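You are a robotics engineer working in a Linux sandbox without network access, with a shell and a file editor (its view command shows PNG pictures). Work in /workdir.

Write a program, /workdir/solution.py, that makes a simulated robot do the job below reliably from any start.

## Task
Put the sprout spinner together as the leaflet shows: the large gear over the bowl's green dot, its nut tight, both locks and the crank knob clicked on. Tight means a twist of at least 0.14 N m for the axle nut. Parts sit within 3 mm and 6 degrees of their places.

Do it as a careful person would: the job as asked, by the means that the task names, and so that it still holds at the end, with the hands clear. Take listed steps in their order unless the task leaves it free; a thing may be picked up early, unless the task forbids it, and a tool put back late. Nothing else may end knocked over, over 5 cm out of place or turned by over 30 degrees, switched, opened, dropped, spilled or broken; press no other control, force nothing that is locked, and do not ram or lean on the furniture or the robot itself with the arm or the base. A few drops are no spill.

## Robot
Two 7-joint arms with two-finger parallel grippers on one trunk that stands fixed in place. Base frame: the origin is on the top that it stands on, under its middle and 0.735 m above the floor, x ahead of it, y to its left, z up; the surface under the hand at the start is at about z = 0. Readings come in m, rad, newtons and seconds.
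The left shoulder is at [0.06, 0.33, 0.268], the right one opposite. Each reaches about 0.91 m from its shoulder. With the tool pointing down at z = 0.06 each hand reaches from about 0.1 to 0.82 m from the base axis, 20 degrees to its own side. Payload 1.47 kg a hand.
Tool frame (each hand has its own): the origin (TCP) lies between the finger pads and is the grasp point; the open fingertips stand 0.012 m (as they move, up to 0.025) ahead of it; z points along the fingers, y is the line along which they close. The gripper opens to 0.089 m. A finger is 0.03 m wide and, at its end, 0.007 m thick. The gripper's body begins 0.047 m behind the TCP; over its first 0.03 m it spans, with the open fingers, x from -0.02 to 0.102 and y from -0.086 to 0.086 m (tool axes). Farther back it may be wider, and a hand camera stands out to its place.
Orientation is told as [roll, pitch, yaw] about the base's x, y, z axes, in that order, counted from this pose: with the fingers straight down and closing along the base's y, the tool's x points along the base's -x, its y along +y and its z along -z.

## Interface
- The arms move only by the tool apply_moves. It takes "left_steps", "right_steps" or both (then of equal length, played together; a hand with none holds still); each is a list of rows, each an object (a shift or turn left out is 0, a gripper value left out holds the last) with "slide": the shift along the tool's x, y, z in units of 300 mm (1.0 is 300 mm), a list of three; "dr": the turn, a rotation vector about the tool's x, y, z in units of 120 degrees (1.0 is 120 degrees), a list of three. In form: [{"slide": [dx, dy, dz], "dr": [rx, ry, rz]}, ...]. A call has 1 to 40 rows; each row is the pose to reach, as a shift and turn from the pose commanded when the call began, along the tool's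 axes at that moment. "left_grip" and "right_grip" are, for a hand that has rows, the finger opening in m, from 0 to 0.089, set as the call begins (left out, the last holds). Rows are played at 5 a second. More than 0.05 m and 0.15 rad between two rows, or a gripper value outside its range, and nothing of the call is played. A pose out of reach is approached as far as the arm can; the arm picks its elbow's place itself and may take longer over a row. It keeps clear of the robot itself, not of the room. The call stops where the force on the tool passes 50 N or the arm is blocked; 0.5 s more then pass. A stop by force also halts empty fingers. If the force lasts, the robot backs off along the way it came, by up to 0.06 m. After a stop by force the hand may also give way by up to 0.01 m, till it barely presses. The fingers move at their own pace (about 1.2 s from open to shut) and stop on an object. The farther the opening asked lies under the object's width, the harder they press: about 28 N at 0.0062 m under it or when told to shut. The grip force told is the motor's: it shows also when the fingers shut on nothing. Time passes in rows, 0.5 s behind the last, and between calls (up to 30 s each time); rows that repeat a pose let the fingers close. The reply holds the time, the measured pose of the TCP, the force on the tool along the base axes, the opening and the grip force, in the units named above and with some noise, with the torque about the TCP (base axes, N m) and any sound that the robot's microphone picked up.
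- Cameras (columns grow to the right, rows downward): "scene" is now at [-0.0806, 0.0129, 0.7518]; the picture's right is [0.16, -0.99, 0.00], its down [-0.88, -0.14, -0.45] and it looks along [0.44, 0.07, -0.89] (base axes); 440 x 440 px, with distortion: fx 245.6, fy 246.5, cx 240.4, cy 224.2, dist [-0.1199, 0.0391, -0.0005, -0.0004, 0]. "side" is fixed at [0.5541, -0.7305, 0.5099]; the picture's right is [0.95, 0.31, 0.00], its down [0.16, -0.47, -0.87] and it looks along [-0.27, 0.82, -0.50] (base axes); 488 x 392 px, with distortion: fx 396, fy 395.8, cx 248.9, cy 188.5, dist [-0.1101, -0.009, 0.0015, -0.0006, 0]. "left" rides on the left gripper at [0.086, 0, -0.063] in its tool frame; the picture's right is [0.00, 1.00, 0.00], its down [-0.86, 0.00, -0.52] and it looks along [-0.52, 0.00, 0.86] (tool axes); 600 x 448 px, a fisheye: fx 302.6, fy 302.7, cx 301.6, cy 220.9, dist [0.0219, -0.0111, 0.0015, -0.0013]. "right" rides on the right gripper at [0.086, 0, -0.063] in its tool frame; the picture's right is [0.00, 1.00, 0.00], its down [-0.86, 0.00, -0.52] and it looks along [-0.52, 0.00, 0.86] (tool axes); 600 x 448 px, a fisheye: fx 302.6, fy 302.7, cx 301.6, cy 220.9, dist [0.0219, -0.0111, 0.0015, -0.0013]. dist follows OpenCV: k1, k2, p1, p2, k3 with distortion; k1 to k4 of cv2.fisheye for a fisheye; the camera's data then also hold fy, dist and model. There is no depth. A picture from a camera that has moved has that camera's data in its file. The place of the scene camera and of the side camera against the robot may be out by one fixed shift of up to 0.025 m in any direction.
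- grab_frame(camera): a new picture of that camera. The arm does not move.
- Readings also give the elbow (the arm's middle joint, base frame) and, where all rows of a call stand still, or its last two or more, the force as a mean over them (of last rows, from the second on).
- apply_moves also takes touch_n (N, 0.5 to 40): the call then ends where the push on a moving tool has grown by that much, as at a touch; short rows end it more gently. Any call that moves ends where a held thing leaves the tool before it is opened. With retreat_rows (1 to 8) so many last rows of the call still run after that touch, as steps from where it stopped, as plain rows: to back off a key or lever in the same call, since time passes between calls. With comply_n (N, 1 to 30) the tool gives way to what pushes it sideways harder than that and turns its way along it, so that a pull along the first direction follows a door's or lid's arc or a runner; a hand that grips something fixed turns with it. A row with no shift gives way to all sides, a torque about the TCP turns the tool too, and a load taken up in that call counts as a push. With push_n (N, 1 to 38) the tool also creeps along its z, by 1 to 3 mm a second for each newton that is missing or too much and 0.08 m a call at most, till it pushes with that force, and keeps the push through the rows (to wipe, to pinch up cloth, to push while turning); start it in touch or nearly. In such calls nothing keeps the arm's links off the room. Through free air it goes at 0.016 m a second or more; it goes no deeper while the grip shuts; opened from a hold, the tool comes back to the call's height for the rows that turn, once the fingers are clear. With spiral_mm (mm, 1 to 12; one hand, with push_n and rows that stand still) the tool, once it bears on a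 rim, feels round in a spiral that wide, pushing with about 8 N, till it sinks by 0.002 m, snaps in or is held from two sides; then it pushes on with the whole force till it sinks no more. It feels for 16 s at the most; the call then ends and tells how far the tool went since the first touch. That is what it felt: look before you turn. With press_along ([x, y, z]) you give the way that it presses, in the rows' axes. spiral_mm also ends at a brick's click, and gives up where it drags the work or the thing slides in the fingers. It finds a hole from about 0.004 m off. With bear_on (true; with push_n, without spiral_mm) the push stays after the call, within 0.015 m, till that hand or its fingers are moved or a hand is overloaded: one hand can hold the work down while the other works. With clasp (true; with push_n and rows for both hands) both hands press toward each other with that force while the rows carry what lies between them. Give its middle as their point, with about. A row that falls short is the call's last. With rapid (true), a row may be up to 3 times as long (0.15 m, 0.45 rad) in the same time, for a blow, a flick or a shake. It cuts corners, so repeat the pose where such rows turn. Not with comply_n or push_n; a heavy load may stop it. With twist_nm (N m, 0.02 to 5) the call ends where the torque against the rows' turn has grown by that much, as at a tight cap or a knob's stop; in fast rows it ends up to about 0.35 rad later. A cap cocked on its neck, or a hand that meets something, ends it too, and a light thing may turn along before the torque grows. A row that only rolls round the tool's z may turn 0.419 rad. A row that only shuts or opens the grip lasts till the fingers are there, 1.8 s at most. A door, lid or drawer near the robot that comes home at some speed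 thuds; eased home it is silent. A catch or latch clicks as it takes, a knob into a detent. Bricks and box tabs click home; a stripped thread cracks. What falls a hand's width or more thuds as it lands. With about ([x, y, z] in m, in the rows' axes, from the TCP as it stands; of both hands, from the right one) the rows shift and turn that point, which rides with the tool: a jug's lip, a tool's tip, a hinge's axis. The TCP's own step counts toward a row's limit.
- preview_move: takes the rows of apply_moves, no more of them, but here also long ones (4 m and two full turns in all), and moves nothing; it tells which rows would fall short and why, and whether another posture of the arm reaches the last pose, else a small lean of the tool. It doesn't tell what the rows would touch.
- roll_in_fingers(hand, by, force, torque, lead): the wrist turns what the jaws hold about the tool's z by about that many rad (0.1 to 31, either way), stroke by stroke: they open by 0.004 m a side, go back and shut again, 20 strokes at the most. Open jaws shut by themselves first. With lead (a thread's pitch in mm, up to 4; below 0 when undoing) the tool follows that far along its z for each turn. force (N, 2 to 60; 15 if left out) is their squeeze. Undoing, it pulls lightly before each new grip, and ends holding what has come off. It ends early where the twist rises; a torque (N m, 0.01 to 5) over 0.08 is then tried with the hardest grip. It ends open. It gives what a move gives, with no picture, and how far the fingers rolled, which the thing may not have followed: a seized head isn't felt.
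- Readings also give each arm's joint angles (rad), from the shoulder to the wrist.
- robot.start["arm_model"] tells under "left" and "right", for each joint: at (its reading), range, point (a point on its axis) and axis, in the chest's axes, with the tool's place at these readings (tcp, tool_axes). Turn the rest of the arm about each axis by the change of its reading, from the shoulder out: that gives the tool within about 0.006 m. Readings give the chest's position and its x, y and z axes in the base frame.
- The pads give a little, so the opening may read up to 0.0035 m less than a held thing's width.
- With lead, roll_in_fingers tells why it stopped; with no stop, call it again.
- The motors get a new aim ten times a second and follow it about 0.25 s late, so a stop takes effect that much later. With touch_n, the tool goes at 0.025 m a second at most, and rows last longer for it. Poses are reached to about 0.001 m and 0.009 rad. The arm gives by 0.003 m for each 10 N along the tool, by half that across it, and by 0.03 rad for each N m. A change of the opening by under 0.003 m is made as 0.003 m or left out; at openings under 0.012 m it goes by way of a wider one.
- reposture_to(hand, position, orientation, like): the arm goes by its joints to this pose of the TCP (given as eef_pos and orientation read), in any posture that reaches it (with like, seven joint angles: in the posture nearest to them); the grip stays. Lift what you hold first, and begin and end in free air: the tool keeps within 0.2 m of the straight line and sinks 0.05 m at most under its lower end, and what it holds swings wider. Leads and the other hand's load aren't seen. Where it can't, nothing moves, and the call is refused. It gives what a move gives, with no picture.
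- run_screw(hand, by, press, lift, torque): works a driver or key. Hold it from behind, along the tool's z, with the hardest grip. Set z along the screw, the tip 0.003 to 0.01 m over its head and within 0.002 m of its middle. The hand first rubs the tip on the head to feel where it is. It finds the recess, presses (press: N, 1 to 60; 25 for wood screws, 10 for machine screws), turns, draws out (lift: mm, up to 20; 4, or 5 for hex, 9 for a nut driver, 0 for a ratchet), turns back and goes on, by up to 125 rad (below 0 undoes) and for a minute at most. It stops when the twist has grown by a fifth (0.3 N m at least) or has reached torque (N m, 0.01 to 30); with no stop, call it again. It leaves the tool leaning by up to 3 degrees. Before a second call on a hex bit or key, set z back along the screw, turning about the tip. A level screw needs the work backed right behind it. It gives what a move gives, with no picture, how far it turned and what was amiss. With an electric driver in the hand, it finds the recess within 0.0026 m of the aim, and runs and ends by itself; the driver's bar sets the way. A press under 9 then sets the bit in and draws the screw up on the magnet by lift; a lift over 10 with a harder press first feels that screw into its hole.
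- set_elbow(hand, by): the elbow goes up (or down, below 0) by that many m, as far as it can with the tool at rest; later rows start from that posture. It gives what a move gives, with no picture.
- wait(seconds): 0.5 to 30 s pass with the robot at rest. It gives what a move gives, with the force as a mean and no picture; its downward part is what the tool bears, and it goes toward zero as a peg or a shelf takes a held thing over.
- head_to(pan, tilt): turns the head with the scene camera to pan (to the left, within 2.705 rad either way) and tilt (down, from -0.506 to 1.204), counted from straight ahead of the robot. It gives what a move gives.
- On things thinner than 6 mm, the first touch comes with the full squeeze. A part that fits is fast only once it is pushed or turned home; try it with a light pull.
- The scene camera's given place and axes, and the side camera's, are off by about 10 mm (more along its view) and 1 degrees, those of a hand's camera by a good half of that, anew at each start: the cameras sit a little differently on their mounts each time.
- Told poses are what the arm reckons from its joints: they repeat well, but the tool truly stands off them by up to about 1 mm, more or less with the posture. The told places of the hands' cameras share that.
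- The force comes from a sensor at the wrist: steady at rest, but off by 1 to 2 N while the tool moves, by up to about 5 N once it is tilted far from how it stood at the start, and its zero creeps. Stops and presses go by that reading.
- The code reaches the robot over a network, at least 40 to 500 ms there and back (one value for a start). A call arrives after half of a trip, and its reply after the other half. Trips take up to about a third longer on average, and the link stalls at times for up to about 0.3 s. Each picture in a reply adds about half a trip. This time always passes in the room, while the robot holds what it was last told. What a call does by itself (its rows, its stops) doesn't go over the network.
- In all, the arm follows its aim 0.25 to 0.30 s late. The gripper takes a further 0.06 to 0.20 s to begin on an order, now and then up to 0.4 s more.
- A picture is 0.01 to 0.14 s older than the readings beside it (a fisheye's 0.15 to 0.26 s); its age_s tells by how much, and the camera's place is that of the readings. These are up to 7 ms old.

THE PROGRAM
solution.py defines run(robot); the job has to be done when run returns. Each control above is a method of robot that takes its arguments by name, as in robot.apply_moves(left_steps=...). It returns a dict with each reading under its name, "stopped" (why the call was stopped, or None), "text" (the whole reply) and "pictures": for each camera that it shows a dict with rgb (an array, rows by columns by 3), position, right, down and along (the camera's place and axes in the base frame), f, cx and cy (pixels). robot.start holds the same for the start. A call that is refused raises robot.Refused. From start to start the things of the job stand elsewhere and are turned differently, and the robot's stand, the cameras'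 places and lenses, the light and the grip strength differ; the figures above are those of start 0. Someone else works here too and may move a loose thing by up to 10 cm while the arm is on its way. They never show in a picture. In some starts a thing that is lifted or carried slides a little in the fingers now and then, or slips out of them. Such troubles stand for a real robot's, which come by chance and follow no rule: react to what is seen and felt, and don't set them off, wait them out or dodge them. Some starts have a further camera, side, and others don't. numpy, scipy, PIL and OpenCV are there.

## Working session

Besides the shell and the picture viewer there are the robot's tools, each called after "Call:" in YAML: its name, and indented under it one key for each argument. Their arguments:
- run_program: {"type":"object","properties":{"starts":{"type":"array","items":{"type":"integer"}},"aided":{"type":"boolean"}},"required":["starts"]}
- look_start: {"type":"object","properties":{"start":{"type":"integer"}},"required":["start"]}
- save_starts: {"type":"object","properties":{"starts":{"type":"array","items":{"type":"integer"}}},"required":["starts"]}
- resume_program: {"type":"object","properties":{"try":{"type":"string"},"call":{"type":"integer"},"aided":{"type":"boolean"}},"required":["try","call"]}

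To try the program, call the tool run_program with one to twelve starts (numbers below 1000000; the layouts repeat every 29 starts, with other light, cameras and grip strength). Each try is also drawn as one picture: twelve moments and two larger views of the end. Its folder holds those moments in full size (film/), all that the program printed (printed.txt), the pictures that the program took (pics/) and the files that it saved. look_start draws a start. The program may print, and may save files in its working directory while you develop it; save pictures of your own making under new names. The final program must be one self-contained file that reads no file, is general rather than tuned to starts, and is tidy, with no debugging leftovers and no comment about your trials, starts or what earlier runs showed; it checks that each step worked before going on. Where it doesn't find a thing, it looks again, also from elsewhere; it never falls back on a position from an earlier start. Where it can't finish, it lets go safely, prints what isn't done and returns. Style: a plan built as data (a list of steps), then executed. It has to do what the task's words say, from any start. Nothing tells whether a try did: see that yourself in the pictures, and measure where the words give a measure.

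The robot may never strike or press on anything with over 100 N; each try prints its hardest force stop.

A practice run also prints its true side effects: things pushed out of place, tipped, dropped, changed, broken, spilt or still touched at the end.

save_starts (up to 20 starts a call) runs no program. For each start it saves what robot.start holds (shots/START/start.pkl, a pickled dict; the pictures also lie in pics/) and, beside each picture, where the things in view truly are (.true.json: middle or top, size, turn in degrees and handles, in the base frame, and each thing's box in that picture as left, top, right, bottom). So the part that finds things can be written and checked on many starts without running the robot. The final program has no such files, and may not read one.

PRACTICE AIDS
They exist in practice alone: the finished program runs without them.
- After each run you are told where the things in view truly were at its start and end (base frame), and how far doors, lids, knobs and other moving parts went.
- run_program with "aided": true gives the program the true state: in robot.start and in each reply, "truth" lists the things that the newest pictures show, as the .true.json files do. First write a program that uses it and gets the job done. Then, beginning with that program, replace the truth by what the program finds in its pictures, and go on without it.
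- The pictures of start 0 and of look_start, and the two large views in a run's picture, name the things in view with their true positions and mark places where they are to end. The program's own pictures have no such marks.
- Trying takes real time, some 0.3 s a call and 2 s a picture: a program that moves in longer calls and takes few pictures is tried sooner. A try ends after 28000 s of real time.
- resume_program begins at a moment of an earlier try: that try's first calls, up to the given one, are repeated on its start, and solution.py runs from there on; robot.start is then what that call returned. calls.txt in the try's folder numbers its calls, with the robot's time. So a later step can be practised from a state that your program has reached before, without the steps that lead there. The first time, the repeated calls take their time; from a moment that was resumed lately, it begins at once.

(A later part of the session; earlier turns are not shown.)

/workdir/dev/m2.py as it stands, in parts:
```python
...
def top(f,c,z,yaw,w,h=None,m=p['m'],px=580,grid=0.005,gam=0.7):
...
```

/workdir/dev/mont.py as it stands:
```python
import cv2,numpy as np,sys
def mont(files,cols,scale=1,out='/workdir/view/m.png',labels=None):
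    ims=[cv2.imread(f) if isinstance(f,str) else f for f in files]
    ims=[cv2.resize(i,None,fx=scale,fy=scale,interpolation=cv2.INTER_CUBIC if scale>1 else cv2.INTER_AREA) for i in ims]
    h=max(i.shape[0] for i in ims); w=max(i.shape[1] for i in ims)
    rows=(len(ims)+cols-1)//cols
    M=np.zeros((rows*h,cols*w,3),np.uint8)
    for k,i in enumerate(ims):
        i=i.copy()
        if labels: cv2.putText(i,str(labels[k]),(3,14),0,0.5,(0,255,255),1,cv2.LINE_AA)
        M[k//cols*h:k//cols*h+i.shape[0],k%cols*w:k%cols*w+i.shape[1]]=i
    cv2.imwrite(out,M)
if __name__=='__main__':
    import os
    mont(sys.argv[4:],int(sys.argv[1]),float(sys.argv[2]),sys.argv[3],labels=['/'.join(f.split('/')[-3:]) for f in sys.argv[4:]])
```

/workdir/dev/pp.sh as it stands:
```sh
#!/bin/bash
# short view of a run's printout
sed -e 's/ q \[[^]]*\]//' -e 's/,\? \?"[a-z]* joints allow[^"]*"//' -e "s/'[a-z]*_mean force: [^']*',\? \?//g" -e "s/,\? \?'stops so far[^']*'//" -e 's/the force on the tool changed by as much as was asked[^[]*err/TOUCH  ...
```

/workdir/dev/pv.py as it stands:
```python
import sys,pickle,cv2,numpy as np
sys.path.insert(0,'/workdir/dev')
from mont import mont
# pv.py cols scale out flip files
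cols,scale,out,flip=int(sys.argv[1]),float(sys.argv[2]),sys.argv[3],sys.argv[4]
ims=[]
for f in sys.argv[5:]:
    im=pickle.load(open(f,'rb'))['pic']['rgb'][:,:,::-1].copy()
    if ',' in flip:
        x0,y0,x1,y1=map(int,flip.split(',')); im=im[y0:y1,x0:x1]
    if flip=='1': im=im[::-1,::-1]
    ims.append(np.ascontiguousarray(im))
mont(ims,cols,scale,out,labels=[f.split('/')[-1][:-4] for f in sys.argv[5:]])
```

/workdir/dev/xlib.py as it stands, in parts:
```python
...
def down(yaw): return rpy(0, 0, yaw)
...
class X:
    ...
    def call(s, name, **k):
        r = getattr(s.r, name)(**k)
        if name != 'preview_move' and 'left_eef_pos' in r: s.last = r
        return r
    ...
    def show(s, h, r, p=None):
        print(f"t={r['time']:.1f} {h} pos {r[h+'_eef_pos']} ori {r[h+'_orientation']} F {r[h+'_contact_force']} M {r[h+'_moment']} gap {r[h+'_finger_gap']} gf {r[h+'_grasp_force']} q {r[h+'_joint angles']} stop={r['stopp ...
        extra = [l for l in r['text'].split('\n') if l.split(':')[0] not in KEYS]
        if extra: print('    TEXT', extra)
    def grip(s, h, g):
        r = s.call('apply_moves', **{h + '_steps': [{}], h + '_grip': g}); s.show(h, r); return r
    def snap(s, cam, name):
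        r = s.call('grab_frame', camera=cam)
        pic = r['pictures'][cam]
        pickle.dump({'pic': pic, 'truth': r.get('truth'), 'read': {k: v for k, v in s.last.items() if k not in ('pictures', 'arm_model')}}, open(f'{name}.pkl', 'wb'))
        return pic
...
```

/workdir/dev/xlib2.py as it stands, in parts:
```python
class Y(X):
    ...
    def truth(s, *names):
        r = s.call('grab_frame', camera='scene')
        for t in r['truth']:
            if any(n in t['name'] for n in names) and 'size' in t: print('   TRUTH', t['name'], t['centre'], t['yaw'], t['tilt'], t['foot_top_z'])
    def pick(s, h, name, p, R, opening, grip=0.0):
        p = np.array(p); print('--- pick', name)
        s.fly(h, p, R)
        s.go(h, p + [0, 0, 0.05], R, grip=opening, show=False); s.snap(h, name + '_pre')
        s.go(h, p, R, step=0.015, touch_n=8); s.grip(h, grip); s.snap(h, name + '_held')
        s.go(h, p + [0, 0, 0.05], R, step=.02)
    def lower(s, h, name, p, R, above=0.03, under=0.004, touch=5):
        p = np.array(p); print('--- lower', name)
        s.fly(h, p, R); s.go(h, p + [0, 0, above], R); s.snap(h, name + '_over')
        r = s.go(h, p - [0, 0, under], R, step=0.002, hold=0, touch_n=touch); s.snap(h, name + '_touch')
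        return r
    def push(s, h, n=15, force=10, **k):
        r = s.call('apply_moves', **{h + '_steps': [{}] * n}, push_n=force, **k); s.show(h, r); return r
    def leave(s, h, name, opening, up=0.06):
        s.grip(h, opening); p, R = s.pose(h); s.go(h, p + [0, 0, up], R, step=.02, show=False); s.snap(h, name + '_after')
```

Call:
resume_program:
  try: "011_start0"
  call: 145
  aided: true

```text
start 0: the program ran to its end; ended at 256 s after 38 calls; force stops 0; side effects: sp lid is still touched; picture: runs/012_start0/film.png
truly, at the start (base frame, m): spinner bowl middle [0.293, 0.073, 0.052], turned -105.0 degrees; spinner basket middle [0.29, 0.355, 0.04], turned 76.0 degrees; drive disc middle [0.438, 0.525, 0.033], turned -84.0 degrees; spinner lid middle [0.385, -0.193, 0.024], turned -92.0 degrees; small gear middle [0.304, 0.23, 0.01], turned 129.0 degrees; large gear middle [0.198, -0.144, 0.021], turned -102.0 degrees; lid lock middle [0.165, 0.459, 0.01], turned -115.0 degrees; lid lock middle [0.212, -0.284, 0.02], turned 116.0 degrees; axle nut middle [0.326, -0.377, 0.013], turned -43.0 degrees; black crank knob middle [0.208, -0.236, 0.02], turned -7.0 degrees; spinner parts board middle [0.34, 0.4, 0.005], turned -90.0 degrees; sprout spinner leaflet middle [0.615, 0.069, 0.133], turned -91.0 degrees; spinner parts board middle [0.325, -0.211, 0.005], turned -92.0 degrees
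truly, at the end (base frame, m): spinner bowl middle [0.293, 0.074, 0.052], turned -105.0 degrees; drive disc middle [0.293, 0.073, 0.087], turned -156.0 degrees; spinner lid middle [0.294, 0.074, 0.1], turned -105.0 degrees; small gear middle [0.293, 0.073, 0.1], turned 152.0 degrees; large gear middle [0.247, 0.087, 0.101], turned -123.0 degrees; lid lock middle [0.165, 0.459, 0.01], turned -115.0 degrees; lid lock middle [0.27, -0.015, 0.101], turned 155.0 degrees; axle nut middle [0.259, -0.376, 0.013], turned -43.0 degrees; black crank knob middle [0.206, -0.233, 0.02], turned 135.0 degrees; spinner parts board middle [0.34, 0.4, 0.005], turned -90.0 degrees; spinner parts board middle [0.325, -0.211, 0.005], turned -92.0 degrees; sprout spinner leaflet middle [0.615, 0.069, 0.133], turned -91.0 degrees
 pos [0.2483, 0.0858, 0.2394] ori [-0.002, 0.0, -0.262] F [0.0, -0.5, 0.0] M [0.07, 0.01, -0.01] gap 0.0 gf 22.8 q [0.55, -0.059, 0.585, 2.063, 0.035, 1.129, -1.763] stop=None err [ 0.5 -0.8 -0.6]
t=244.3 right pos [0.248, 0.0875, 0.17] ori [-0.002, -0.002, -0.26] F [-0.2, -0.2, 0.2] M [0.04, -0.02, 0.0] gap 0.0 gf 22.7 q [0.557, 0.035, 0.595, 2.182, -0.026, 0.932, -1.714] stop=None err [0.2 0.9 0.5]
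    TEXT ["right joints allow a turn about the tool's z of: [4.712, -1.222]"]
t=248.0 right pos [0.2473, 0.0871, 0.1427] ori [0.007, 0.004, -0.262] F [0.0, -0.4, -0.1] M [0.07, 0.01, -0.01] gap 0.0 gf 22.6 q [0.56, 0.077, 0.593, 2.227, -0.052, 0.845, -1.693] stop=None err [-0.5  0.5  0.2]
    TEXT ["right joints allow a turn about the tool's z of: [4.712, -1.396]"]
   TRUTH spinner bowl [0.293, 0.074, 0.052] -105.0 0 [0.0, 0.103]
   TRUTH axle nut [0.259, -0.376, 0.013] -43.0 0 [0.0, 0.026]
t=251.0 right pos [0.2471, 0.0869, 0.1387] ori [0.007, 0.002, -0.26] F [-0.8, -0.2, 2.9] M [0.03, -0.02, -0.01] gap 0.0 gf 22.2 q [0.56, 0.086, 0.593, 2.232, -0.059, 0.833, -1.688] stop=None 
    TEXT ['left_mean force: [0.03, -0.09, 0.0]', 'right_mean force: [-0.58, -0.27, 1.93]', "right joints allow a turn about the tool's z of: [4.712, -1.396]"]
   TRUTH axle nut [0.259, -0.376, 0.013] -43.0 0 [0.0, 0.026]
t=253.4 right pos [0.2471, 0.0868, 0.1387] ori [0.007, 0.004, -0.26] F [-0.3, -0.4, 0.3] M [0.03, -0.04, -0.01] gap 0.0 gf 22.5 q [0.56, 0.086, 0.593, 2.232, -0.059, 0.834, -1.688] stop=the jaws are shut, and hold nothing 
    TEXT ['left_mean force: [0.03, -0.08, -0.03]', 'right_mean force: [-0.32, 0.02, 0.92]', 'fingers rolled: 0.0', 'strokes: 0', 'stopped: the jaws are shut, and hold nothing']
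   TRUTH spinner bowl [0.293, 0.074, 0.052] -105.0 0 [0.0, 0.103]
   TRUTH large gear [0.247, 0.087, 0.101] -123.0 0 [0.09, 0.111]
   TRUTH axle nut [0.259, -0.376, 0.013] -43.0 0 [0.0, 0.026]
t=255.9 right pos [0.2471, 0.0869, 0.1387] ori [0.007, 0.002, -0.26] F [-0.3, -0.1, 0.2] M [0.01, -0.04, -0.01] gap 0.0 gf 22.4 q [0.56, 0.086, 0.593, 2.232, -0.059, 0.834, -1.688] stop=the jaws are shut, and hold nothing 
    TEXT ['left_mean force: [0.01, -0.11, -0.05]', 'right_mean force: [-0.25, -0.19, 0.21]', 'fingers rolled: 0.0', 'strokes: 0', 'stopped: the jaws are shut, and hold nothing']
   TRUTH spinner bowl [0.293, 0.074, 0.052] -105.0 0 [0.0, 0.103]
   TRUTH large gear [0.247, 0.087, 0.101] -123.0 0 [0.09, 0.111]
   TRUTH axle nut [0.259, -0.376, 0.013] -43.0 0 [0.0, 0.026]
```

```bash
cd /workdir; bash dev/pp.sh runs/012_start0/printed.txt 420 | grep -av "0.459\|TEXT \[, \]" | head -70; d=runs/012_start0; python3 dev/pv.py 3 0.9 view/m.png 0 $d/lgear_{touch,pushed,after}.pkl $d/nut_{pre,held,over,touch,rolled}.pkl
```

```text
t=208.7 right pos [0.2479, 0.0863, 0.1449] ori [0.005, 0.0, -0.262] F [0.0, -0.4, 0.1] M [0.06, 0.0, -0.01] gap 0.0744 gf 27.3 stop=None err [ 0.1 -0.3 -0.1]
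t=212.0 right pos [0.248, 0.0865, 0.1224] ori [0.005, 0.002, -0.262] F [-0.4, -0.4, -0.2] M [0.0, -0.03, -0.01] gap 0.0744 gf 27.7 stop=stopped in row 13 (right hand): TOUCH err [ 0.2 -0.1 15.4]
    TEXT [, "stopped in row 13 (right hand): the force on the tool changed by as much as was asked; the commanded pose now lies on the row's line, as far along as the tool got"]
   TRUTH small gear [0.293, 0.074, 0.1] 128.0 0 [0.09, 0.109]
   TRUTH large gear [0.247, 0.087, 0.113] -105.0 0 [0.102, 0.124]
t=214.8 right pos [0.2482, 0.0867, 0.1228] ori [0.005, 0.0, -0.262] F [-0.7, -1.5, 2.8] M [-0.03, 0.0, -0.01] gap 0.0744 gf 27.6 stop=None 
   TRUTH drive disc [0.293, 0.074, 0.087] -169.0 0 [0.064, 0.11]
   TRUTH small gear [0.293, 0.074, 0.1] 128.0 0 [0.09, 0.109]
   TRUTH large gear [0.247, 0.087, 0.114] -105.0 0 [0.103, 0.125]
t=217.8 right pos [0.2478, 0.0863, 0.1128] ori [0.002, 0.001, -0.438] F [-0.2, -0.9, -0.1] M [0.05, 0.0, -0.01] gap 0.0744 gf 27.4 stop=None 
   TRUTH drive disc [0.293, 0.074, 0.087] -169.0 0 [0.064, 0.11]
   TRUTH small gear [0.293, 0.074, 0.1] 130.0 0 [0.09, 0.109]
   TRUTH large gear [0.247, 0.087, 0.104] -115.0 0 [0.093, 0.115]
t=220.7 right pos [0.2478, 0.0863, 0.1099] ori [-0.003, -0.002, -0.611] F [0.0, -3.4, 1.1] M [0.05, 0.0, 0.03] gap 0.0744 gf 27.5 stop=None 
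   TRUTH drive disc [0.293, 0.073, 0.087] -156.0 0 [0.064, 0.11]
   TRUTH small gear [0.293, 0.073, 0.1] 155.0 0 [0.09, 0.109]
   TRUTH large gear [0.247, 0.087, 0.101] -125.0 0 [0.09, 0.111]
t=222.5 right pos [0.2478, 0.0864, 0.1099] ori [-0.003, -0.002, -0.612] F [0.2, 0.0, -0.1] M [0.01, 0.04, -0.01] gap 0.0884 gf 0.0 stop=None 
   TRUTH spinner bowl [0.293, 0.074, 0.052] -105.0 0 [0.0, 0.103]
   TRUTH drive disc [0.293, 0.073, 0.087] -156.0 0 [0.064, 0.11]
   TRUTH small gear [0.293, 0.073, 0.1] 153.0 0 [0.09, 0.109]
   TRUTH large gear [0.247, 0.087, 0.101] -124.0 0 [0.09, 0.111]
--- pick nut
t=229.0 right pos [0.327, -0.3768, 0.2399] ori [0.004, -0.002, -0.23] F [0.0, -0.4, -0.1] M [0.08, 0.01, -0.01] gap 0.0884 gf 0.0 stop=None err [ 0.  -0.3 -0.1]
t=233.9 right pos [0.3271, -0.3768, 0.0386] ori [0.002, 0.003, -0.225] F [0.0, -0.1, 0.0] M [0.02, 0.01, -0.01] gap 0.0396 gf 0.0 stop=None err [ 0.1 -0.3 -0.4]
t=235.6 right pos [0.3271, -0.3768, 0.0386] ori [0.002, 0.003, -0.227] F [0.0, -0.2, 0.0] M [0.04, 0.0, -0.01] gap 0.0 gf 22.8 stop=None 
t=237.4 right pos [0.3272, -0.3765, 0.0887] ori [0.002, 0.0, -0.225] F [0.1, 0.1, -0.4] M [-0.01, 0.02, -0.02] gap 0.0 gf 23.3 stop=None err [ 0.2  0.  -0.3]
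   TRUTH axle nut [0.259, -0.376, 0.013] -43.0 0 [0.0, 0.026]
--- lower nut
t=242.2 right pos [0.2483, 0.0858, 0.2394] ori [-0.002, 0.0, -0.262] F [0.0, -0.5, 0.0] M [0.07, 0.01, -0.01] gap 0.0 gf 22.8 stop=None err [ 0.5 -0.8 -0.6]
t=244.3 right pos [0.248, 0.0875, 0.17] ori [-0.002, -0.002, -0.26] F [-0.2, -0.2, 0.2] M [0.04, -0.02, 0.0] gap 0.0 gf 22.7 stop=None err [0.2 0.9 0.5]
t=248.0 right pos [0.2473, 0.0871, 0.1427] ori [0.007, 0.004, -0.262] F [0.0, -0.4, -0.1] M [0.07, 0.01, -0.01] gap 0.0 gf 22.6 stop=None err [-0.5  0.5  0.2]
   TRUTH spinner bowl [0.293, 0.074, 0.052] -105.0 0 [0.0, 0.103]
   TRUTH axle nut [0.259, -0.376, 0.013] -43.0 0 [0.0, 0.026]
t=251.0 right pos [0.2471, 0.0869, 0.1387] ori [0.007, 0.002, -0.26] F [-0.8, -0.2, 2.9] M [0.03, -0.02, -0.01] gap 0.0 gf 22.2 stop=None 
   TRUTH axle nut [0.259, -0.376, 0.013] -43.0 0 [0.0, 0.026]
t=253.4 right pos [0.2471, 0.0868, 0.1387] ori [0.007, 0.004, -0.26] F [-0.3, -0.4, 0.3] M [0.03, -0.04, -0.01] gap 0.0 gf 22.5 stop=the jaws are shut, and hold nothing 
    TEXT ['fingers rolled: 0.0', 'strokes: 0', 'stopped: the jaws are shut, and hold nothing']
   TRUTH spinner bowl [0.293, 0.074, 0.052] -105.0 0 [0.0, 0.103]
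   TRUTH large gear [0.247, 0.087, 0.101] -123.0 0 [0.09, 0.111]
   TRUTH axle nut [0.259, -0.376, 0.013] -43.0 0 [0.0, 0.026]
t=255.9 right pos [0.2471, 0.0869, 0.1387] ori [0.007, 0.002, -0.26] F [-0.3, -0.1, 0.2] M [0.01, -0.04, -0.01] gap 0.0 gf 22.4 stop=the jaws are shut, and hold nothing 
    TEXT ['fingers rolled: 0.0', 'strokes: 0', 'stopped: the jaws are shut, and hold nothing']
   TRUTH spinner bowl [0.293, 0.074, 0.052] -105.0 0 [0.0, 0.103]
   TRUTH large gear [0.247, 0.087, 0.101] -123.0 0 [0.09, 0.111]
   TRUTH axle nut [0.259, -0.376, 0.013] -43.0 0 [0.0, 0.026]
```

View /workdir/view/m.png

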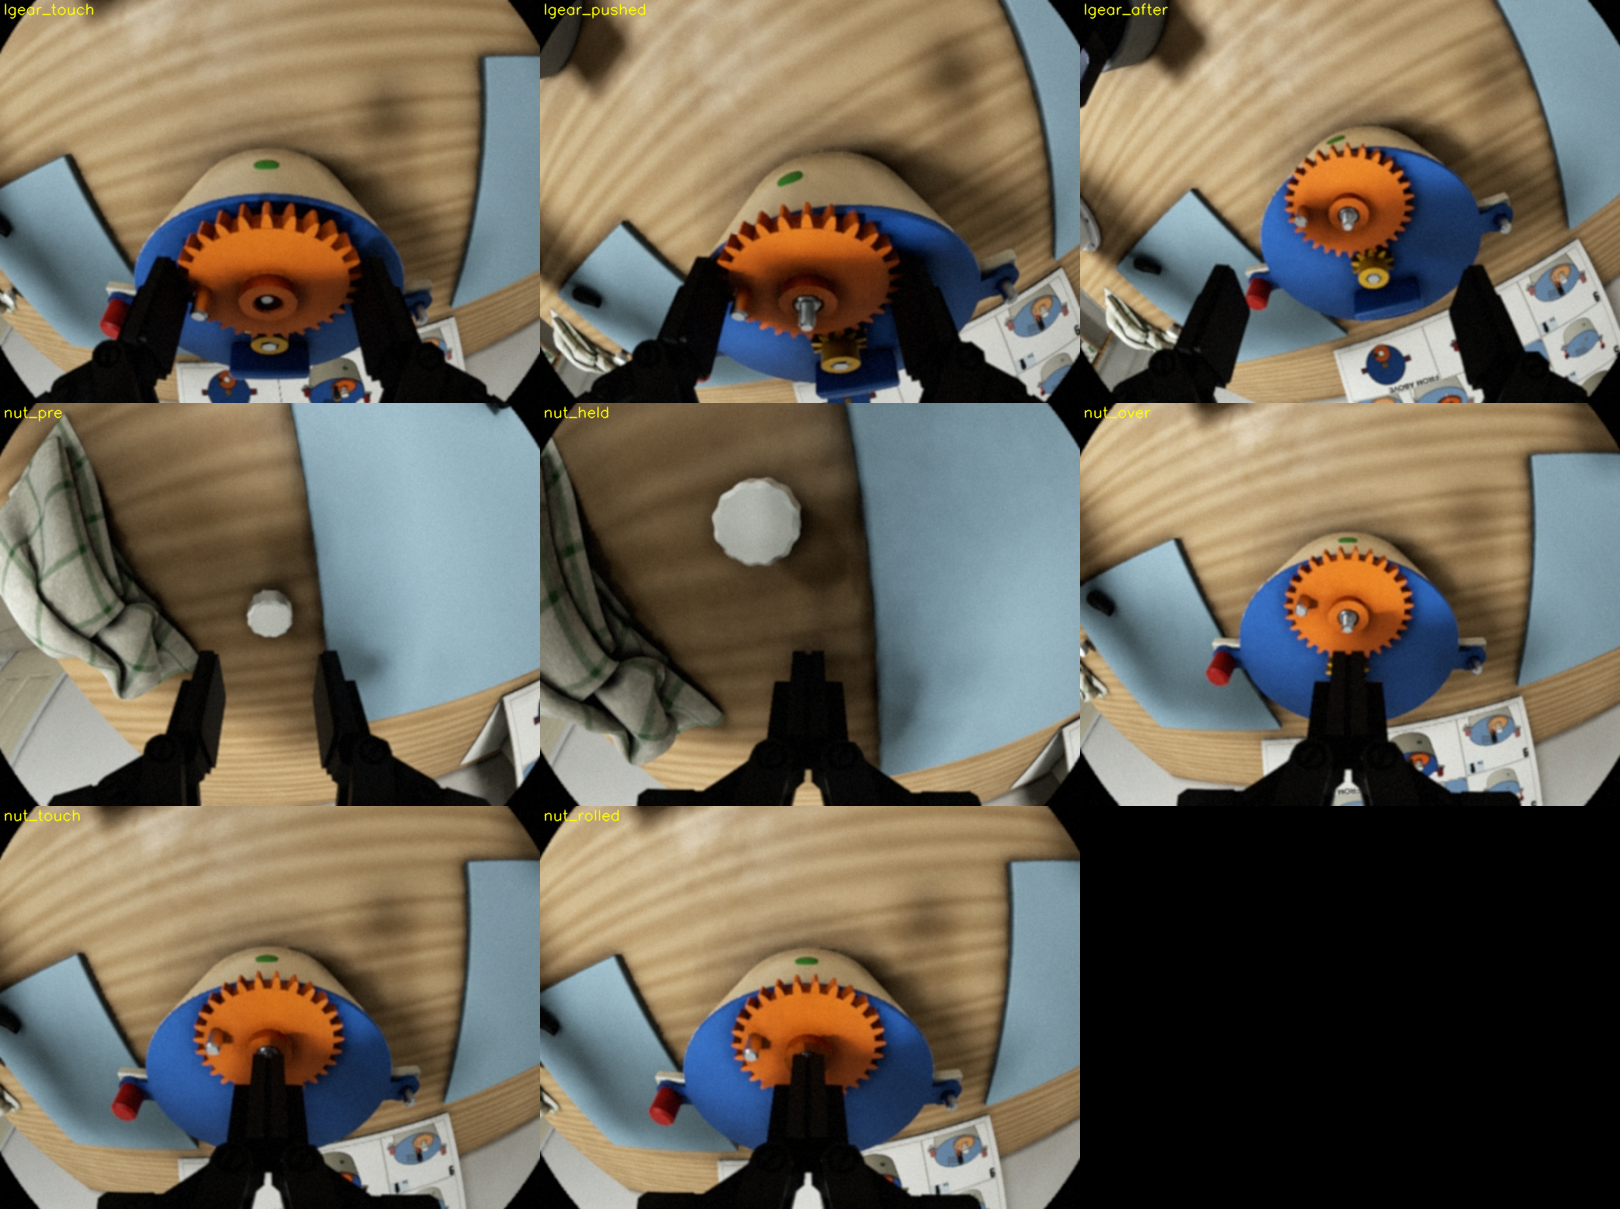

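```bash
cd /workdir; grep -n "237.4" runs/012_start0/calls.txt; cat > dev/e11.py <<'EOF'
def run(robot):
    x = Y(robot); r = math.radians
    BL = np.array([.2931, .0731, 0]); BR = np.array([.294, .0742, 0]); Z = np.array([0, 0, 1.])
    EX = np.array([math.cos(r(-105)), math.sin(r(-105)), 0]); EY = np.cross(Z, EX)
    A = BR - 0.048 * EY
    x.pick('right', 'nut', [0.26, -0.3755, 0.014 + 0.025], down(r(-13)), 0.04)
    x.truth('nut')
    x.lower('right', 'nut', A + Z * (0.1055 + 0.039), down(r(-15)), above=0.025, under=0.002, touch=3)
    x.truth('nut', 'bowl')
    x.push('right', 8, 3); x.truth('nut')
    for k in range(2):
        q = x.call('roll_in_fingers', hand='right', by=3.14, lead=1.0, torque=0.18); x.show('right', q); x.truth('nut', 'bowl', 'large')
    x.snap('right', 'nut_rolled')
    q = x.call('roll_in_fingers', hand='right', by=25, lead=1.0, torque=0.18); x.show('right', q); x.truth('nut', 'bowl', 'large')
    x.snap('right', 'nut_rolled2')
EOF
cat dev/xlib.py dev/kin.py dev/xlib2.py dev/e11.py > solution.py
```

```text
168:168 237.4 s apply_moves
```

Call:
resume_program:
  try: "012_start0"
  call: 168
  aided: true

```text
start 0: the program ran to its end; ended at 352 s after 26 calls; force stops 0; side effects: none; picture: runs/013_start0/film.png
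truly, at the start (base frame, m): spinner bowl middle [0.293, 0.073, 0.052], turned -105.0 degrees; spinner basket middle [0.29, 0.355, 0.04], turned 76.0 degrees; drive disc middle [0.438, 0.525, 0.033], turned -84.0 degrees; spinner lid middle [0.385, -0.193, 0.024], turned -92.0 degrees; small gear middle [0.304, 0.23, 0.01], turned 129.0 degrees; large gear middle [0.198, -0.144, 0.021], turned -102.0 degrees; lid lock middle [0.165, 0.459, 0.01], turned -115.0 degrees; lid lock middle [0.212, -0.284, 0.02], turned 116.0 degrees; axle nut middle [0.326, -0.377, 0.013], turned -43.0 degrees; black crank knob middle [0.208, -0.236, 0.02], turned -7.0 degrees; spinner parts board middle [0.34, 0.4, 0.005], turned -90.0 degrees; sprout spinner leaflet middle [0.615, 0.069, 0.133], turned -91.0 degrees; spinner parts board middle [0.325, -0.211, 0.005], turned -92.0 degrees
truly, at the end (base frame, m): spinner bowl middle [0.293, 0.074, 0.052], turned -105.0 degrees; drive disc middle [0.293, 0.074, 0.087], turned -156.0 degrees; spinner lid middle [0.293, 0.073, 0.1], turned -105.0 degrees; small gear middle [0.293, 0.074, 0.1], turned 151.0 degrees; large gear middle [0.246, 0.086, 0.101], turned -121.0 degrees; lid lock middle [0.165, 0.459, 0.01], turned -115.0 degrees; lid lock middle [0.269, -0.015, 0.101], turned 155.0 degrees; axle nut middle [0.246, 0.086, 0.12], turned 126.0 degrees; black crank knob middle [0.206, -0.233, 0.02], turned 135.0 degrees; spinner parts board middle [0.34, 0.4, 0.005], turned -90.0 degrees; spinner parts board middle [0.325, -0.211, 0.005], turned -92.0 degrees; sprout spinner leaflet middle [0.615, 0.069, 0.133], turned -91.0 degrees
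ght hand): the force on the tool changed by as much as was asked; the commanded pose now lies on the row's line, as far along as the tool got err [0.5 0.3 9.5]
    TEXT ["right joints allow a turn about the tool's z of: [4.712, -1.396]", "stopped in row 12 (right hand): the force on the tool changed by as much as was asked; the commanded pose now lies on the row's line, as far along as the tool got"]
   TRUTH spinner bowl [0.293, 0.074, 0.052] -105.0 0 [0.0, 0.103]
   TRUTH axle nut [0.247, 0.087, 0.126] -45.0 0 [0.113, 0.139]
t=261.7 right pos [0.248, 0.0863, 0.1498] ori [-0.004, -0.002, -0.265] F [-0.4, -1.9, 2.2] M [-0.05, 0.05, 0.0] gap 0.0248 gf 27.9 q [0.546, 0.07, 0.609, 2.211, -0.056, 0.876, -1.686] stop=None 
    TEXT ['left_mean force: [0.02, -0.13, -0.04]', 'right_mean force: [-0.49, -1.98, 1.96]', "right joints allow a turn about the tool's z of: [4.712, -1.396]"]
   TRUTH axle nut [0.247, 0.087, 0.124] -45.0 0 [0.111, 0.136]
t=270.3 right pos [0.2455, 0.0862, 0.149] ori [-0.004, 0.0, 2.878] F [-0.3, 0.1, 0.2] M [-0.02, -0.03, -0.01] gap 0.0376 gf 0.0 q [0.656, 0.059, 0.501, 2.222, -0.035, 0.866, 1.442] stop=None 
    TEXT ['left_mean force: [0.02, -0.13, 0.02]', 'right_mean force: [-0.36, 0.2, 0.17]', 'fingers rolled: 3.142', 'strokes: 2']
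   TRUTH spinner bowl [0.293, 0.074, 0.052] -105.0 0 [0.0, 0.103]
   TRUTH large gear [0.247, 0.086, 0.101] -122.0 0 [0.09, 0.111]
   TRUTH axle nut [0.247, 0.086, 0.123] 135.0 0 [0.11, 0.136]
t=287.2 right pos [0.2463, 0.0859, 0.1482] ori [-0.001, 0.002, 1.833] F [-0.6, -0.1, 0.1] M [0.02, -0.07, 0.0] gap 0.0376 gf 0.1 q [0.684, 0.061, 0.471, 2.22, -0.038, 0.866, 2.489] stop=None 
    TEXT ['left_mean force: [-0.01, -0.17, -0.01]', 'right_mean force: [-0.42, -0.42, 0.02]', 'fingers rolled: 3.142', 'strokes: 2']
   TRUTH spinner bowl [0.293, 0.074, 0.052] -105.0 0 [0.0, 0.103]
   TRUTH large gear [0.246, 0.087, 0.101] -122.0 0 [0.09, 0.111]
   TRUTH axle nut [0.246, 0.087, 0.123] -45.0 0 [0.11, 0.135]
t=351.7 right pos [0.2463, 0.0858, 0.146] ori [-0.002, 0.0, 1.656] F [-0.5, -0.2, 0.3] M [0.04, -0.07, 0.0] gap 0.0376 gf 0.1 q [0.679, 0.065, 0.476, 2.224, -0.042, 0.86, 2.667] stop=None 
    TEXT ['left_mean force: [-0.04, -0.19, -0.13]', 'right_mean force: [-0.51, -0.22, 0.32]', 'fingers rolled: 15.882', 'strokes: 6']
   TRUTH spinner bowl [0.293, 0.074, 0.052] -105.0 0 [0.0, 0.103]
   TRUTH large gear [0.246, 0.086, 0.101] -121.0 0 [0.09, 0.111]
   TRUTH axle nut [0.246, 0.086, 0.12] 126.0 0 [0.107, 0.133]
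```

```bash
cd /workdir; bash dev/pp.sh runs/013_start0/printed.txt 520 | grep -av "0.459\|TEXT \[, \]" | head -70; d=runs/013_start0; python3 dev/pv.py 3 0.9 view/m.png 0  $d/nut_{pre,held,over,touch,rolled,rolled2}.pkl; tail -12 $d/calls.txt
```

```text
--- pick nut
t=240.3 right pos [0.2599, -0.3752, 0.24] ori [0.002, -0.003, -0.227] F [-0.1, -0.5, 0.1] M [0.09, 0.0, -0.01] gap 0.0 gf 23.1 stop=None err [-0.1  0.3  0. ]
t=245.2 right pos [0.2608, -0.3749, 0.039] ori [0.0, -0.004, -0.232] F [-0.1, 0.2, -0.3] M [-0.03, -0.01, 0.0] gap 0.04 gf 0.0 stop=None err [0.8 0.6 0. ]
t=246.7 right pos [0.2608, -0.3749, 0.0391] ori [0.0, -0.004, -0.232] F [0.2, 0.0, 0.1] M [-0.01, 0.03, 0.0] gap 0.0248 gf 27.9 stop=None 
t=248.4 right pos [0.26, -0.3761, 0.0886] ori [0.006, 0.003, -0.223] F [-0.2, 0.1, -0.3] M [-0.02, -0.02, -0.01] gap 0.0248 gf 28.0 stop=None err [ 0.  -0.6 -0.4]
   TRUTH axle nut [0.259, -0.376, 0.062] -43.0 1 [0.049, 0.075]
--- lower nut
t=253.6 right pos [0.2481, 0.0861, 0.2397] ori [0.002, 0.002, -0.263] F [0.0, 0.1, -0.4] M [-0.01, 0.01, -0.01] gap 0.0248 gf 28.2 stop=None err [ 0.5 -0.5 -0.3]
t=255.7 right pos [0.2476, 0.0872, 0.1703] ori [-0.002, -0.003, -0.257] F [-0.1, 0.0, 0.1] M [0.0, -0.01, -0.01] gap 0.0248 gf 27.8 stop=None err [-0.   0.6  0.8]
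t=258.9 right pos [0.2481, 0.0869, 0.152] ori [-0.002, -0.003, -0.267] F [0.2, -0.7, 0.9] M [-0.01, -0.01, 0.0] gap 0.0248 gf 28.2 stop=stopped in row 12 (right hand): TOUCH err [0.5 0.3 9.5]
    TEXT [, "stopped in row 12 (right hand): the force on the tool changed by as much as was asked; the commanded pose now lies on the row's line, as far along as the tool got"]
   TRUTH spinner bowl [0.293, 0.074, 0.052] -105.0 0 [0.0, 0.103]
   TRUTH axle nut [0.247, 0.087, 0.126] -45.0 0 [0.113, 0.139]
t=261.7 right pos [0.248, 0.0863, 0.1498] ori [-0.004, -0.002, -0.265] F [-0.4, -1.9, 2.2] M [-0.05, 0.05, 0.0] gap 0.0248 gf 27.9 stop=None 
   TRUTH axle nut [0.247, 0.087, 0.124] -45.0 0 [0.111, 0.136]
t=270.3 right pos [0.2455, 0.0862, 0.149] ori [-0.004, 0.0, 2.878] F [-0.3, 0.1, 0.2] M [-0.02, -0.03, -0.01] gap 0.0376 gf 0.0 stop=None 
    TEXT ['fingers rolled: 3.142', 'strokes: 2']
   TRUTH spinner bowl [0.293, 0.074, 0.052] -105.0 0 [0.0, 0.103]
   TRUTH large gear [0.247, 0.086, 0.101] -122.0 0 [0.09, 0.111]
   TRUTH axle nut [0.247, 0.086, 0.123] 135.0 0 [0.11, 0.136]
t=287.2 right pos [0.2463, 0.0859, 0.1482] ori [-0.001, 0.002, 1.833] F [-0.6, -0.1, 0.1] M [0.02, -0.07, 0.0] gap 0.0376 gf 0.1 stop=None 
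    TEXT ['fingers rolled: 3.142', 'strokes: 2']
   TRUTH spinner bowl [0.293, 0.074, 0.052] -105.0 0 [0.0, 0.103]
   TRUTH large gear [0.246, 0.087, 0.101] -122.0 0 [0.09, 0.111]
   TRUTH axle nut [0.246, 0.087, 0.123] -45.0 0 [0.11, 0.135]
t=351.7 right pos [0.2463, 0.0858, 0.146] ori [-0.002, 0.0, 1.656] F [-0.5, -0.2, 0.3] M [0.04, -0.07, 0.0] gap 0.0376 gf 0.1 stop=None 
    TEXT ['fingers rolled: 15.882', 'strokes: 6']
   TRUTH spinner bowl [0.293, 0.074, 0.052] -105.0 0 [0.0, 0.103]
   TRUTH large gear [0.246, 0.086, 0.101] -121.0 0 [0.09, 0.111]
   TRUTH axle nut [0.246, 0.086, 0.12] 126.0 0 [0.107, 0.133]
183 259.1 s grab_frame
184 259.3 s grab_frame
185 261.7 s apply_moves
186 261.9 s grab_frame
187 270.3 s roll_in_fingers
188 270.5 s grab_frame
189 287.2 s roll_in_fingers
190 287.4 s grab_frame
191 287.6 s grab_frame
192 351.7 s roll_in_fingers
193 351.8 s grab_frame
194 352.1 s grab_frame
```

View /workdir/view/m.png

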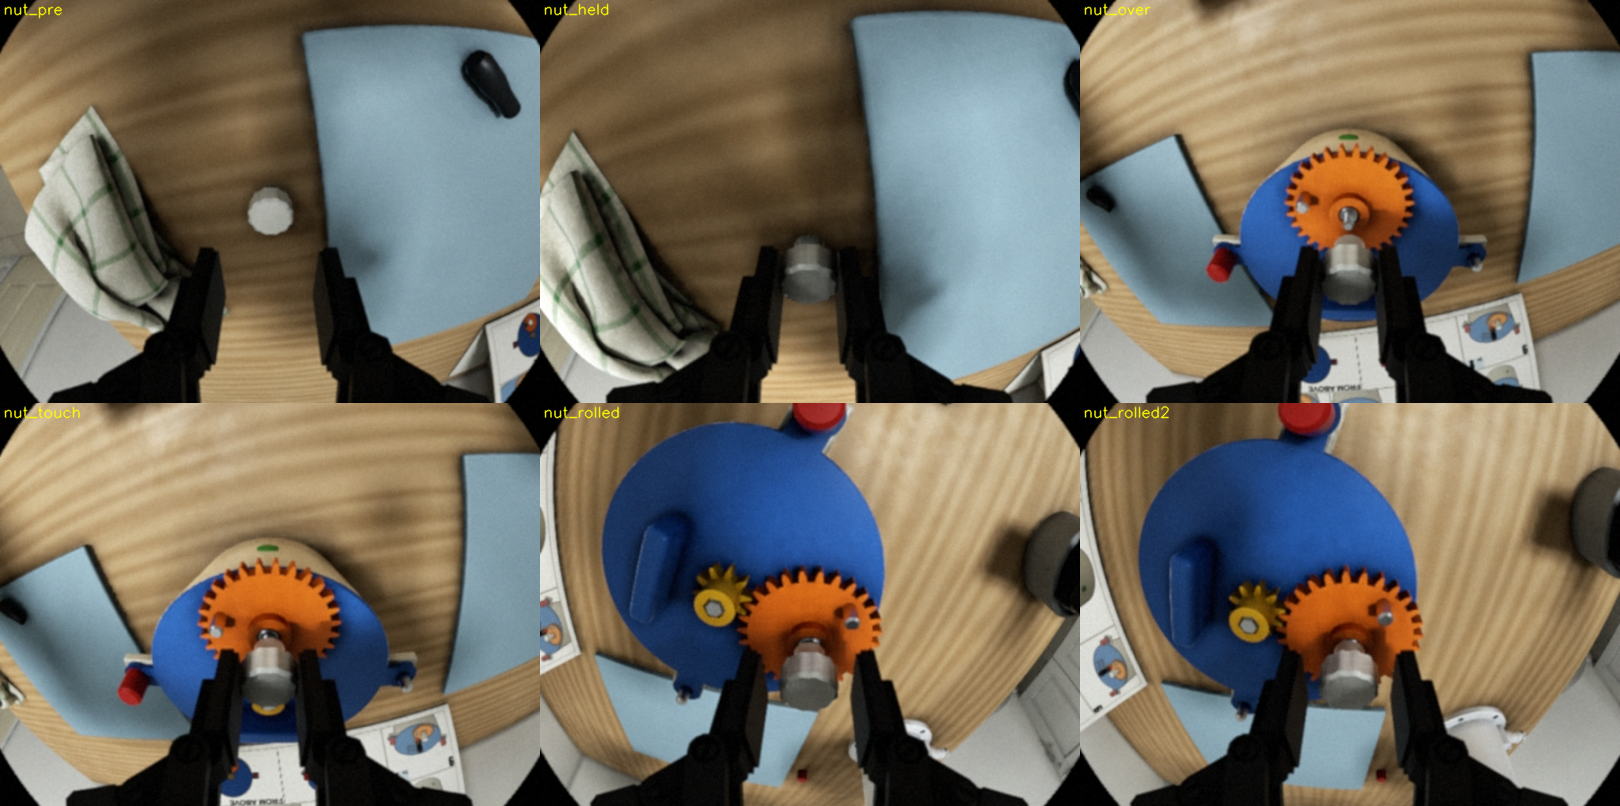

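```bash
cd /workdir; cat > dev/t4.py <<'EOF'
from m2 import *
d='/workdir/runs/'
ims=[top(d+f,[.207,-.233],.019,0,.08,grid=.005,px=400) for f in('013_start0/nut_pre.pkl','011_start0/lgear_pre.pkl','010_start0/lock_pre.pkl','009_start0/lock_held.pkl','004_start0/knob_0.pkl','004_start0/knob_2.pkl')]
mont(ims,3)
EOF
cd dev; python3 t4.py; cd ..; cat > dev/e12.py <<'EOF'
def run(robot):
    x = Y(robot); r = math.radians
    for k in range(3):
        q = x.call('roll_in_fingers', hand='right', by=25, lead=1.0, torque=0.18); x.show('right', q); x.truth('nut', 'bowl', 'large', 'lid')
        x.snap('right', f'nut_rolled{k}')
        if q['stopped']: break
    x.leave('right', 'nut', 0.04)
EOF
cat dev/xlib.py dev/kin.py dev/xlib2.py dev/e12.py > solution.py
```

```text
(no output)
```

View /workdir/view/m.png

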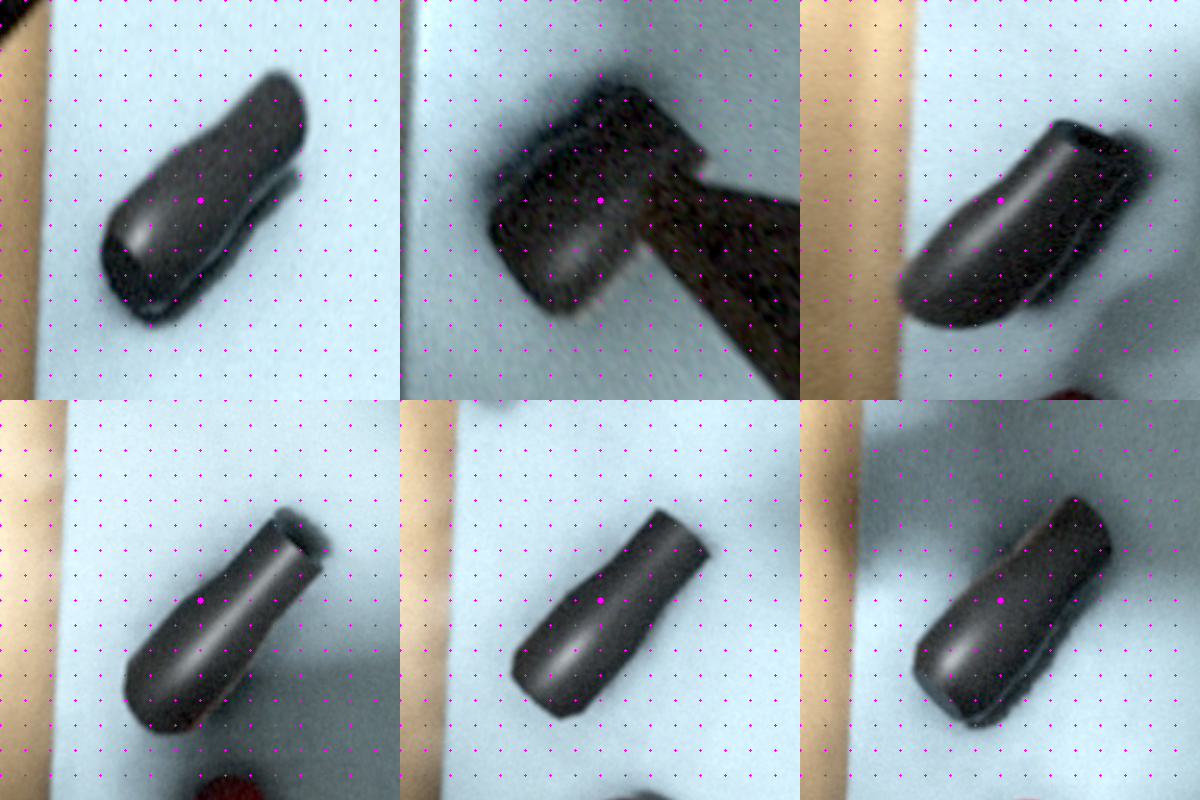

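Call:
resume_program:
  try: "013_start0"
  call: 192
  aided: true

```text
start 0: the program ran to its end; ended at 427 s after 6 calls; force stops 0; side effects: none; picture: runs/014_start0/film.png
truly, at the start (base frame, m): spinner bowl middle [0.293, 0.073, 0.052], turned -105.0 degrees; spinner basket middle [0.29, 0.355, 0.04], turned 76.0 degrees; drive disc middle [0.438, 0.525, 0.033], turned -84.0 degrees; spinner lid middle [0.385, -0.193, 0.024], turned -92.0 degrees; small gear middle [0.304, 0.23, 0.01], turned 129.0 degrees; large gear middle [0.198, -0.144, 0.021], turned -102.0 degrees; lid lock middle [0.165, 0.459, 0.01], turned -115.0 degrees; lid lock middle [0.212, -0.284, 0.02], turned 116.0 degrees; axle nut middle [0.326, -0.377, 0.013], turned -43.0 degrees; black crank knob middle [0.208, -0.236, 0.02], turned -7.0 degrees; spinner parts board middle [0.34, 0.4, 0.005], turned -90.0 degrees; sprout spinner leaflet middle [0.615, 0.069, 0.133], turned -91.0 degrees; spinner parts board middle [0.325, -0.211, 0.005], turned -92.0 degrees
truly, at the end (base frame, m): spinner bowl middle [0.293, 0.074, 0.052], turned -105.0 degrees; drive disc middle [0.293, 0.073, 0.087], turned -156.0 degrees; spinner lid middle [0.293, 0.074, 0.1], turned -105.0 degrees; small gear middle [0.293, 0.073, 0.1], turned 151.0 degrees; large gear middle [0.247, 0.086, 0.101], turned -121.0 degrees; lid lock middle [0.165, 0.459, 0.01], turned -115.0 degrees; lid lock middle [0.269, -0.015, 0.101], turned 155.0 degrees; axle nut middle [0.247, 0.086, 0.118], turned -42.0 degrees; black crank knob middle [0.206, -0.233, 0.02], turned 135.0 degrees; spinner parts board middle [0.34, 0.4, 0.005], turned -90.0 degrees; spinner parts board middle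 [0.325, -0.211, 0.005], turned -92.0 degrees; sprout spinner leaflet middle [0.615, 0.069, 0.133], turned -91.0 degrees
t=423.6 right pos [0.2465, 0.0857, 0.1466] ori [0.003, -0.003, 2.885] F [-0.5, -0.4, 0.3] M [0.07, -0.07, 0.0] gap 0.0376 gf 0.0 q [0.616, 0.07, 0.538, 2.218, -0.044, 0.867, 1.438] stop=the twist at the wrist rose to the torque asked for 
    TEXT ['left_mean force: [0.01, -0.27, -0.26]', 'right_mean force: [-0.58, -0.22, 0.35]', 'fingers rolled: 14.8', 'strokes: 7', 'stopped: the twist at the wrist rose to the torque asked for']
   TRUTH spinner bowl [0.293, 0.074, 0.052] -105.0 0 [0.0, 0.103]
   TRUTH spinner lid [0.293, 0.074, 0.1] -105.0 0 [0.086, 0.115]
   TRUTH large gear [0.247, 0.086, 0.101] -121.0 0 [0.09, 0.111]
   TRUTH lid lock [0.165, 0.459, 0.01] -115.0 0 [0.0, 0.02]
   TRUTH lid lock [0.269, -0.015, 0.101] 155.0 0 [0.091, 0.111]
   TRUTH axle nut [0.247, 0.086, 0.118] -42.0 0 [0.105, 0.13]
t=425.6 right pos [0.2465, 0.0857, 0.1465] ori [0.003, -0.003, 2.885] F [-0.5, -0.3, 0.3] M [0.04, -0.07, 0.0] gap 0.0404 gf 0.0 q [0.616, 0.07, 0.538, 2.218, -0.044, 0.867, 1.438] stop=None 
    TEXT ['left_mean force: [0.01, -0.26, -0.28]', 'right_mean force: [-0.6, -0.35, 0.36]', "right joints allow a turn about the tool's z of: [1.571, -4.538]"]
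```

```bash
cd /workdir; tail -7 runs/014_start0/calls.txt; cat > dev/e13.py <<'EOF'
def run(robot):
    x = Y(robot); r = math.radians
    x.grip('right', 0.0)
    for k in range(26):
        a = 2 if k < 8 else 5
        q = x.call('apply_moves', right_steps=[{'dr': [0, 0, a / 120]}] * 2)
        print(k, q['right_orientation'], q['right_moment'], q['right_contact_force'], q['right_finger_gap'], [l for l in q['text'].split('\n') if 'heard' in l])
        if k % 3 == 0: x.truth('nut', 'bowl')
EOF
cat dev/xlib.py dev/kin.py dev/xlib2.py dev/e13.py > solution.py
```

```text
192 351.9 s roll_in_fingers
193 423.6 s roll_in_fingers
194 423.8 s grab_frame
195 424.0 s grab_frame
196 425.6 s apply_moves
197 427.1 s apply_moves
198 427.2 s grab_frame
```

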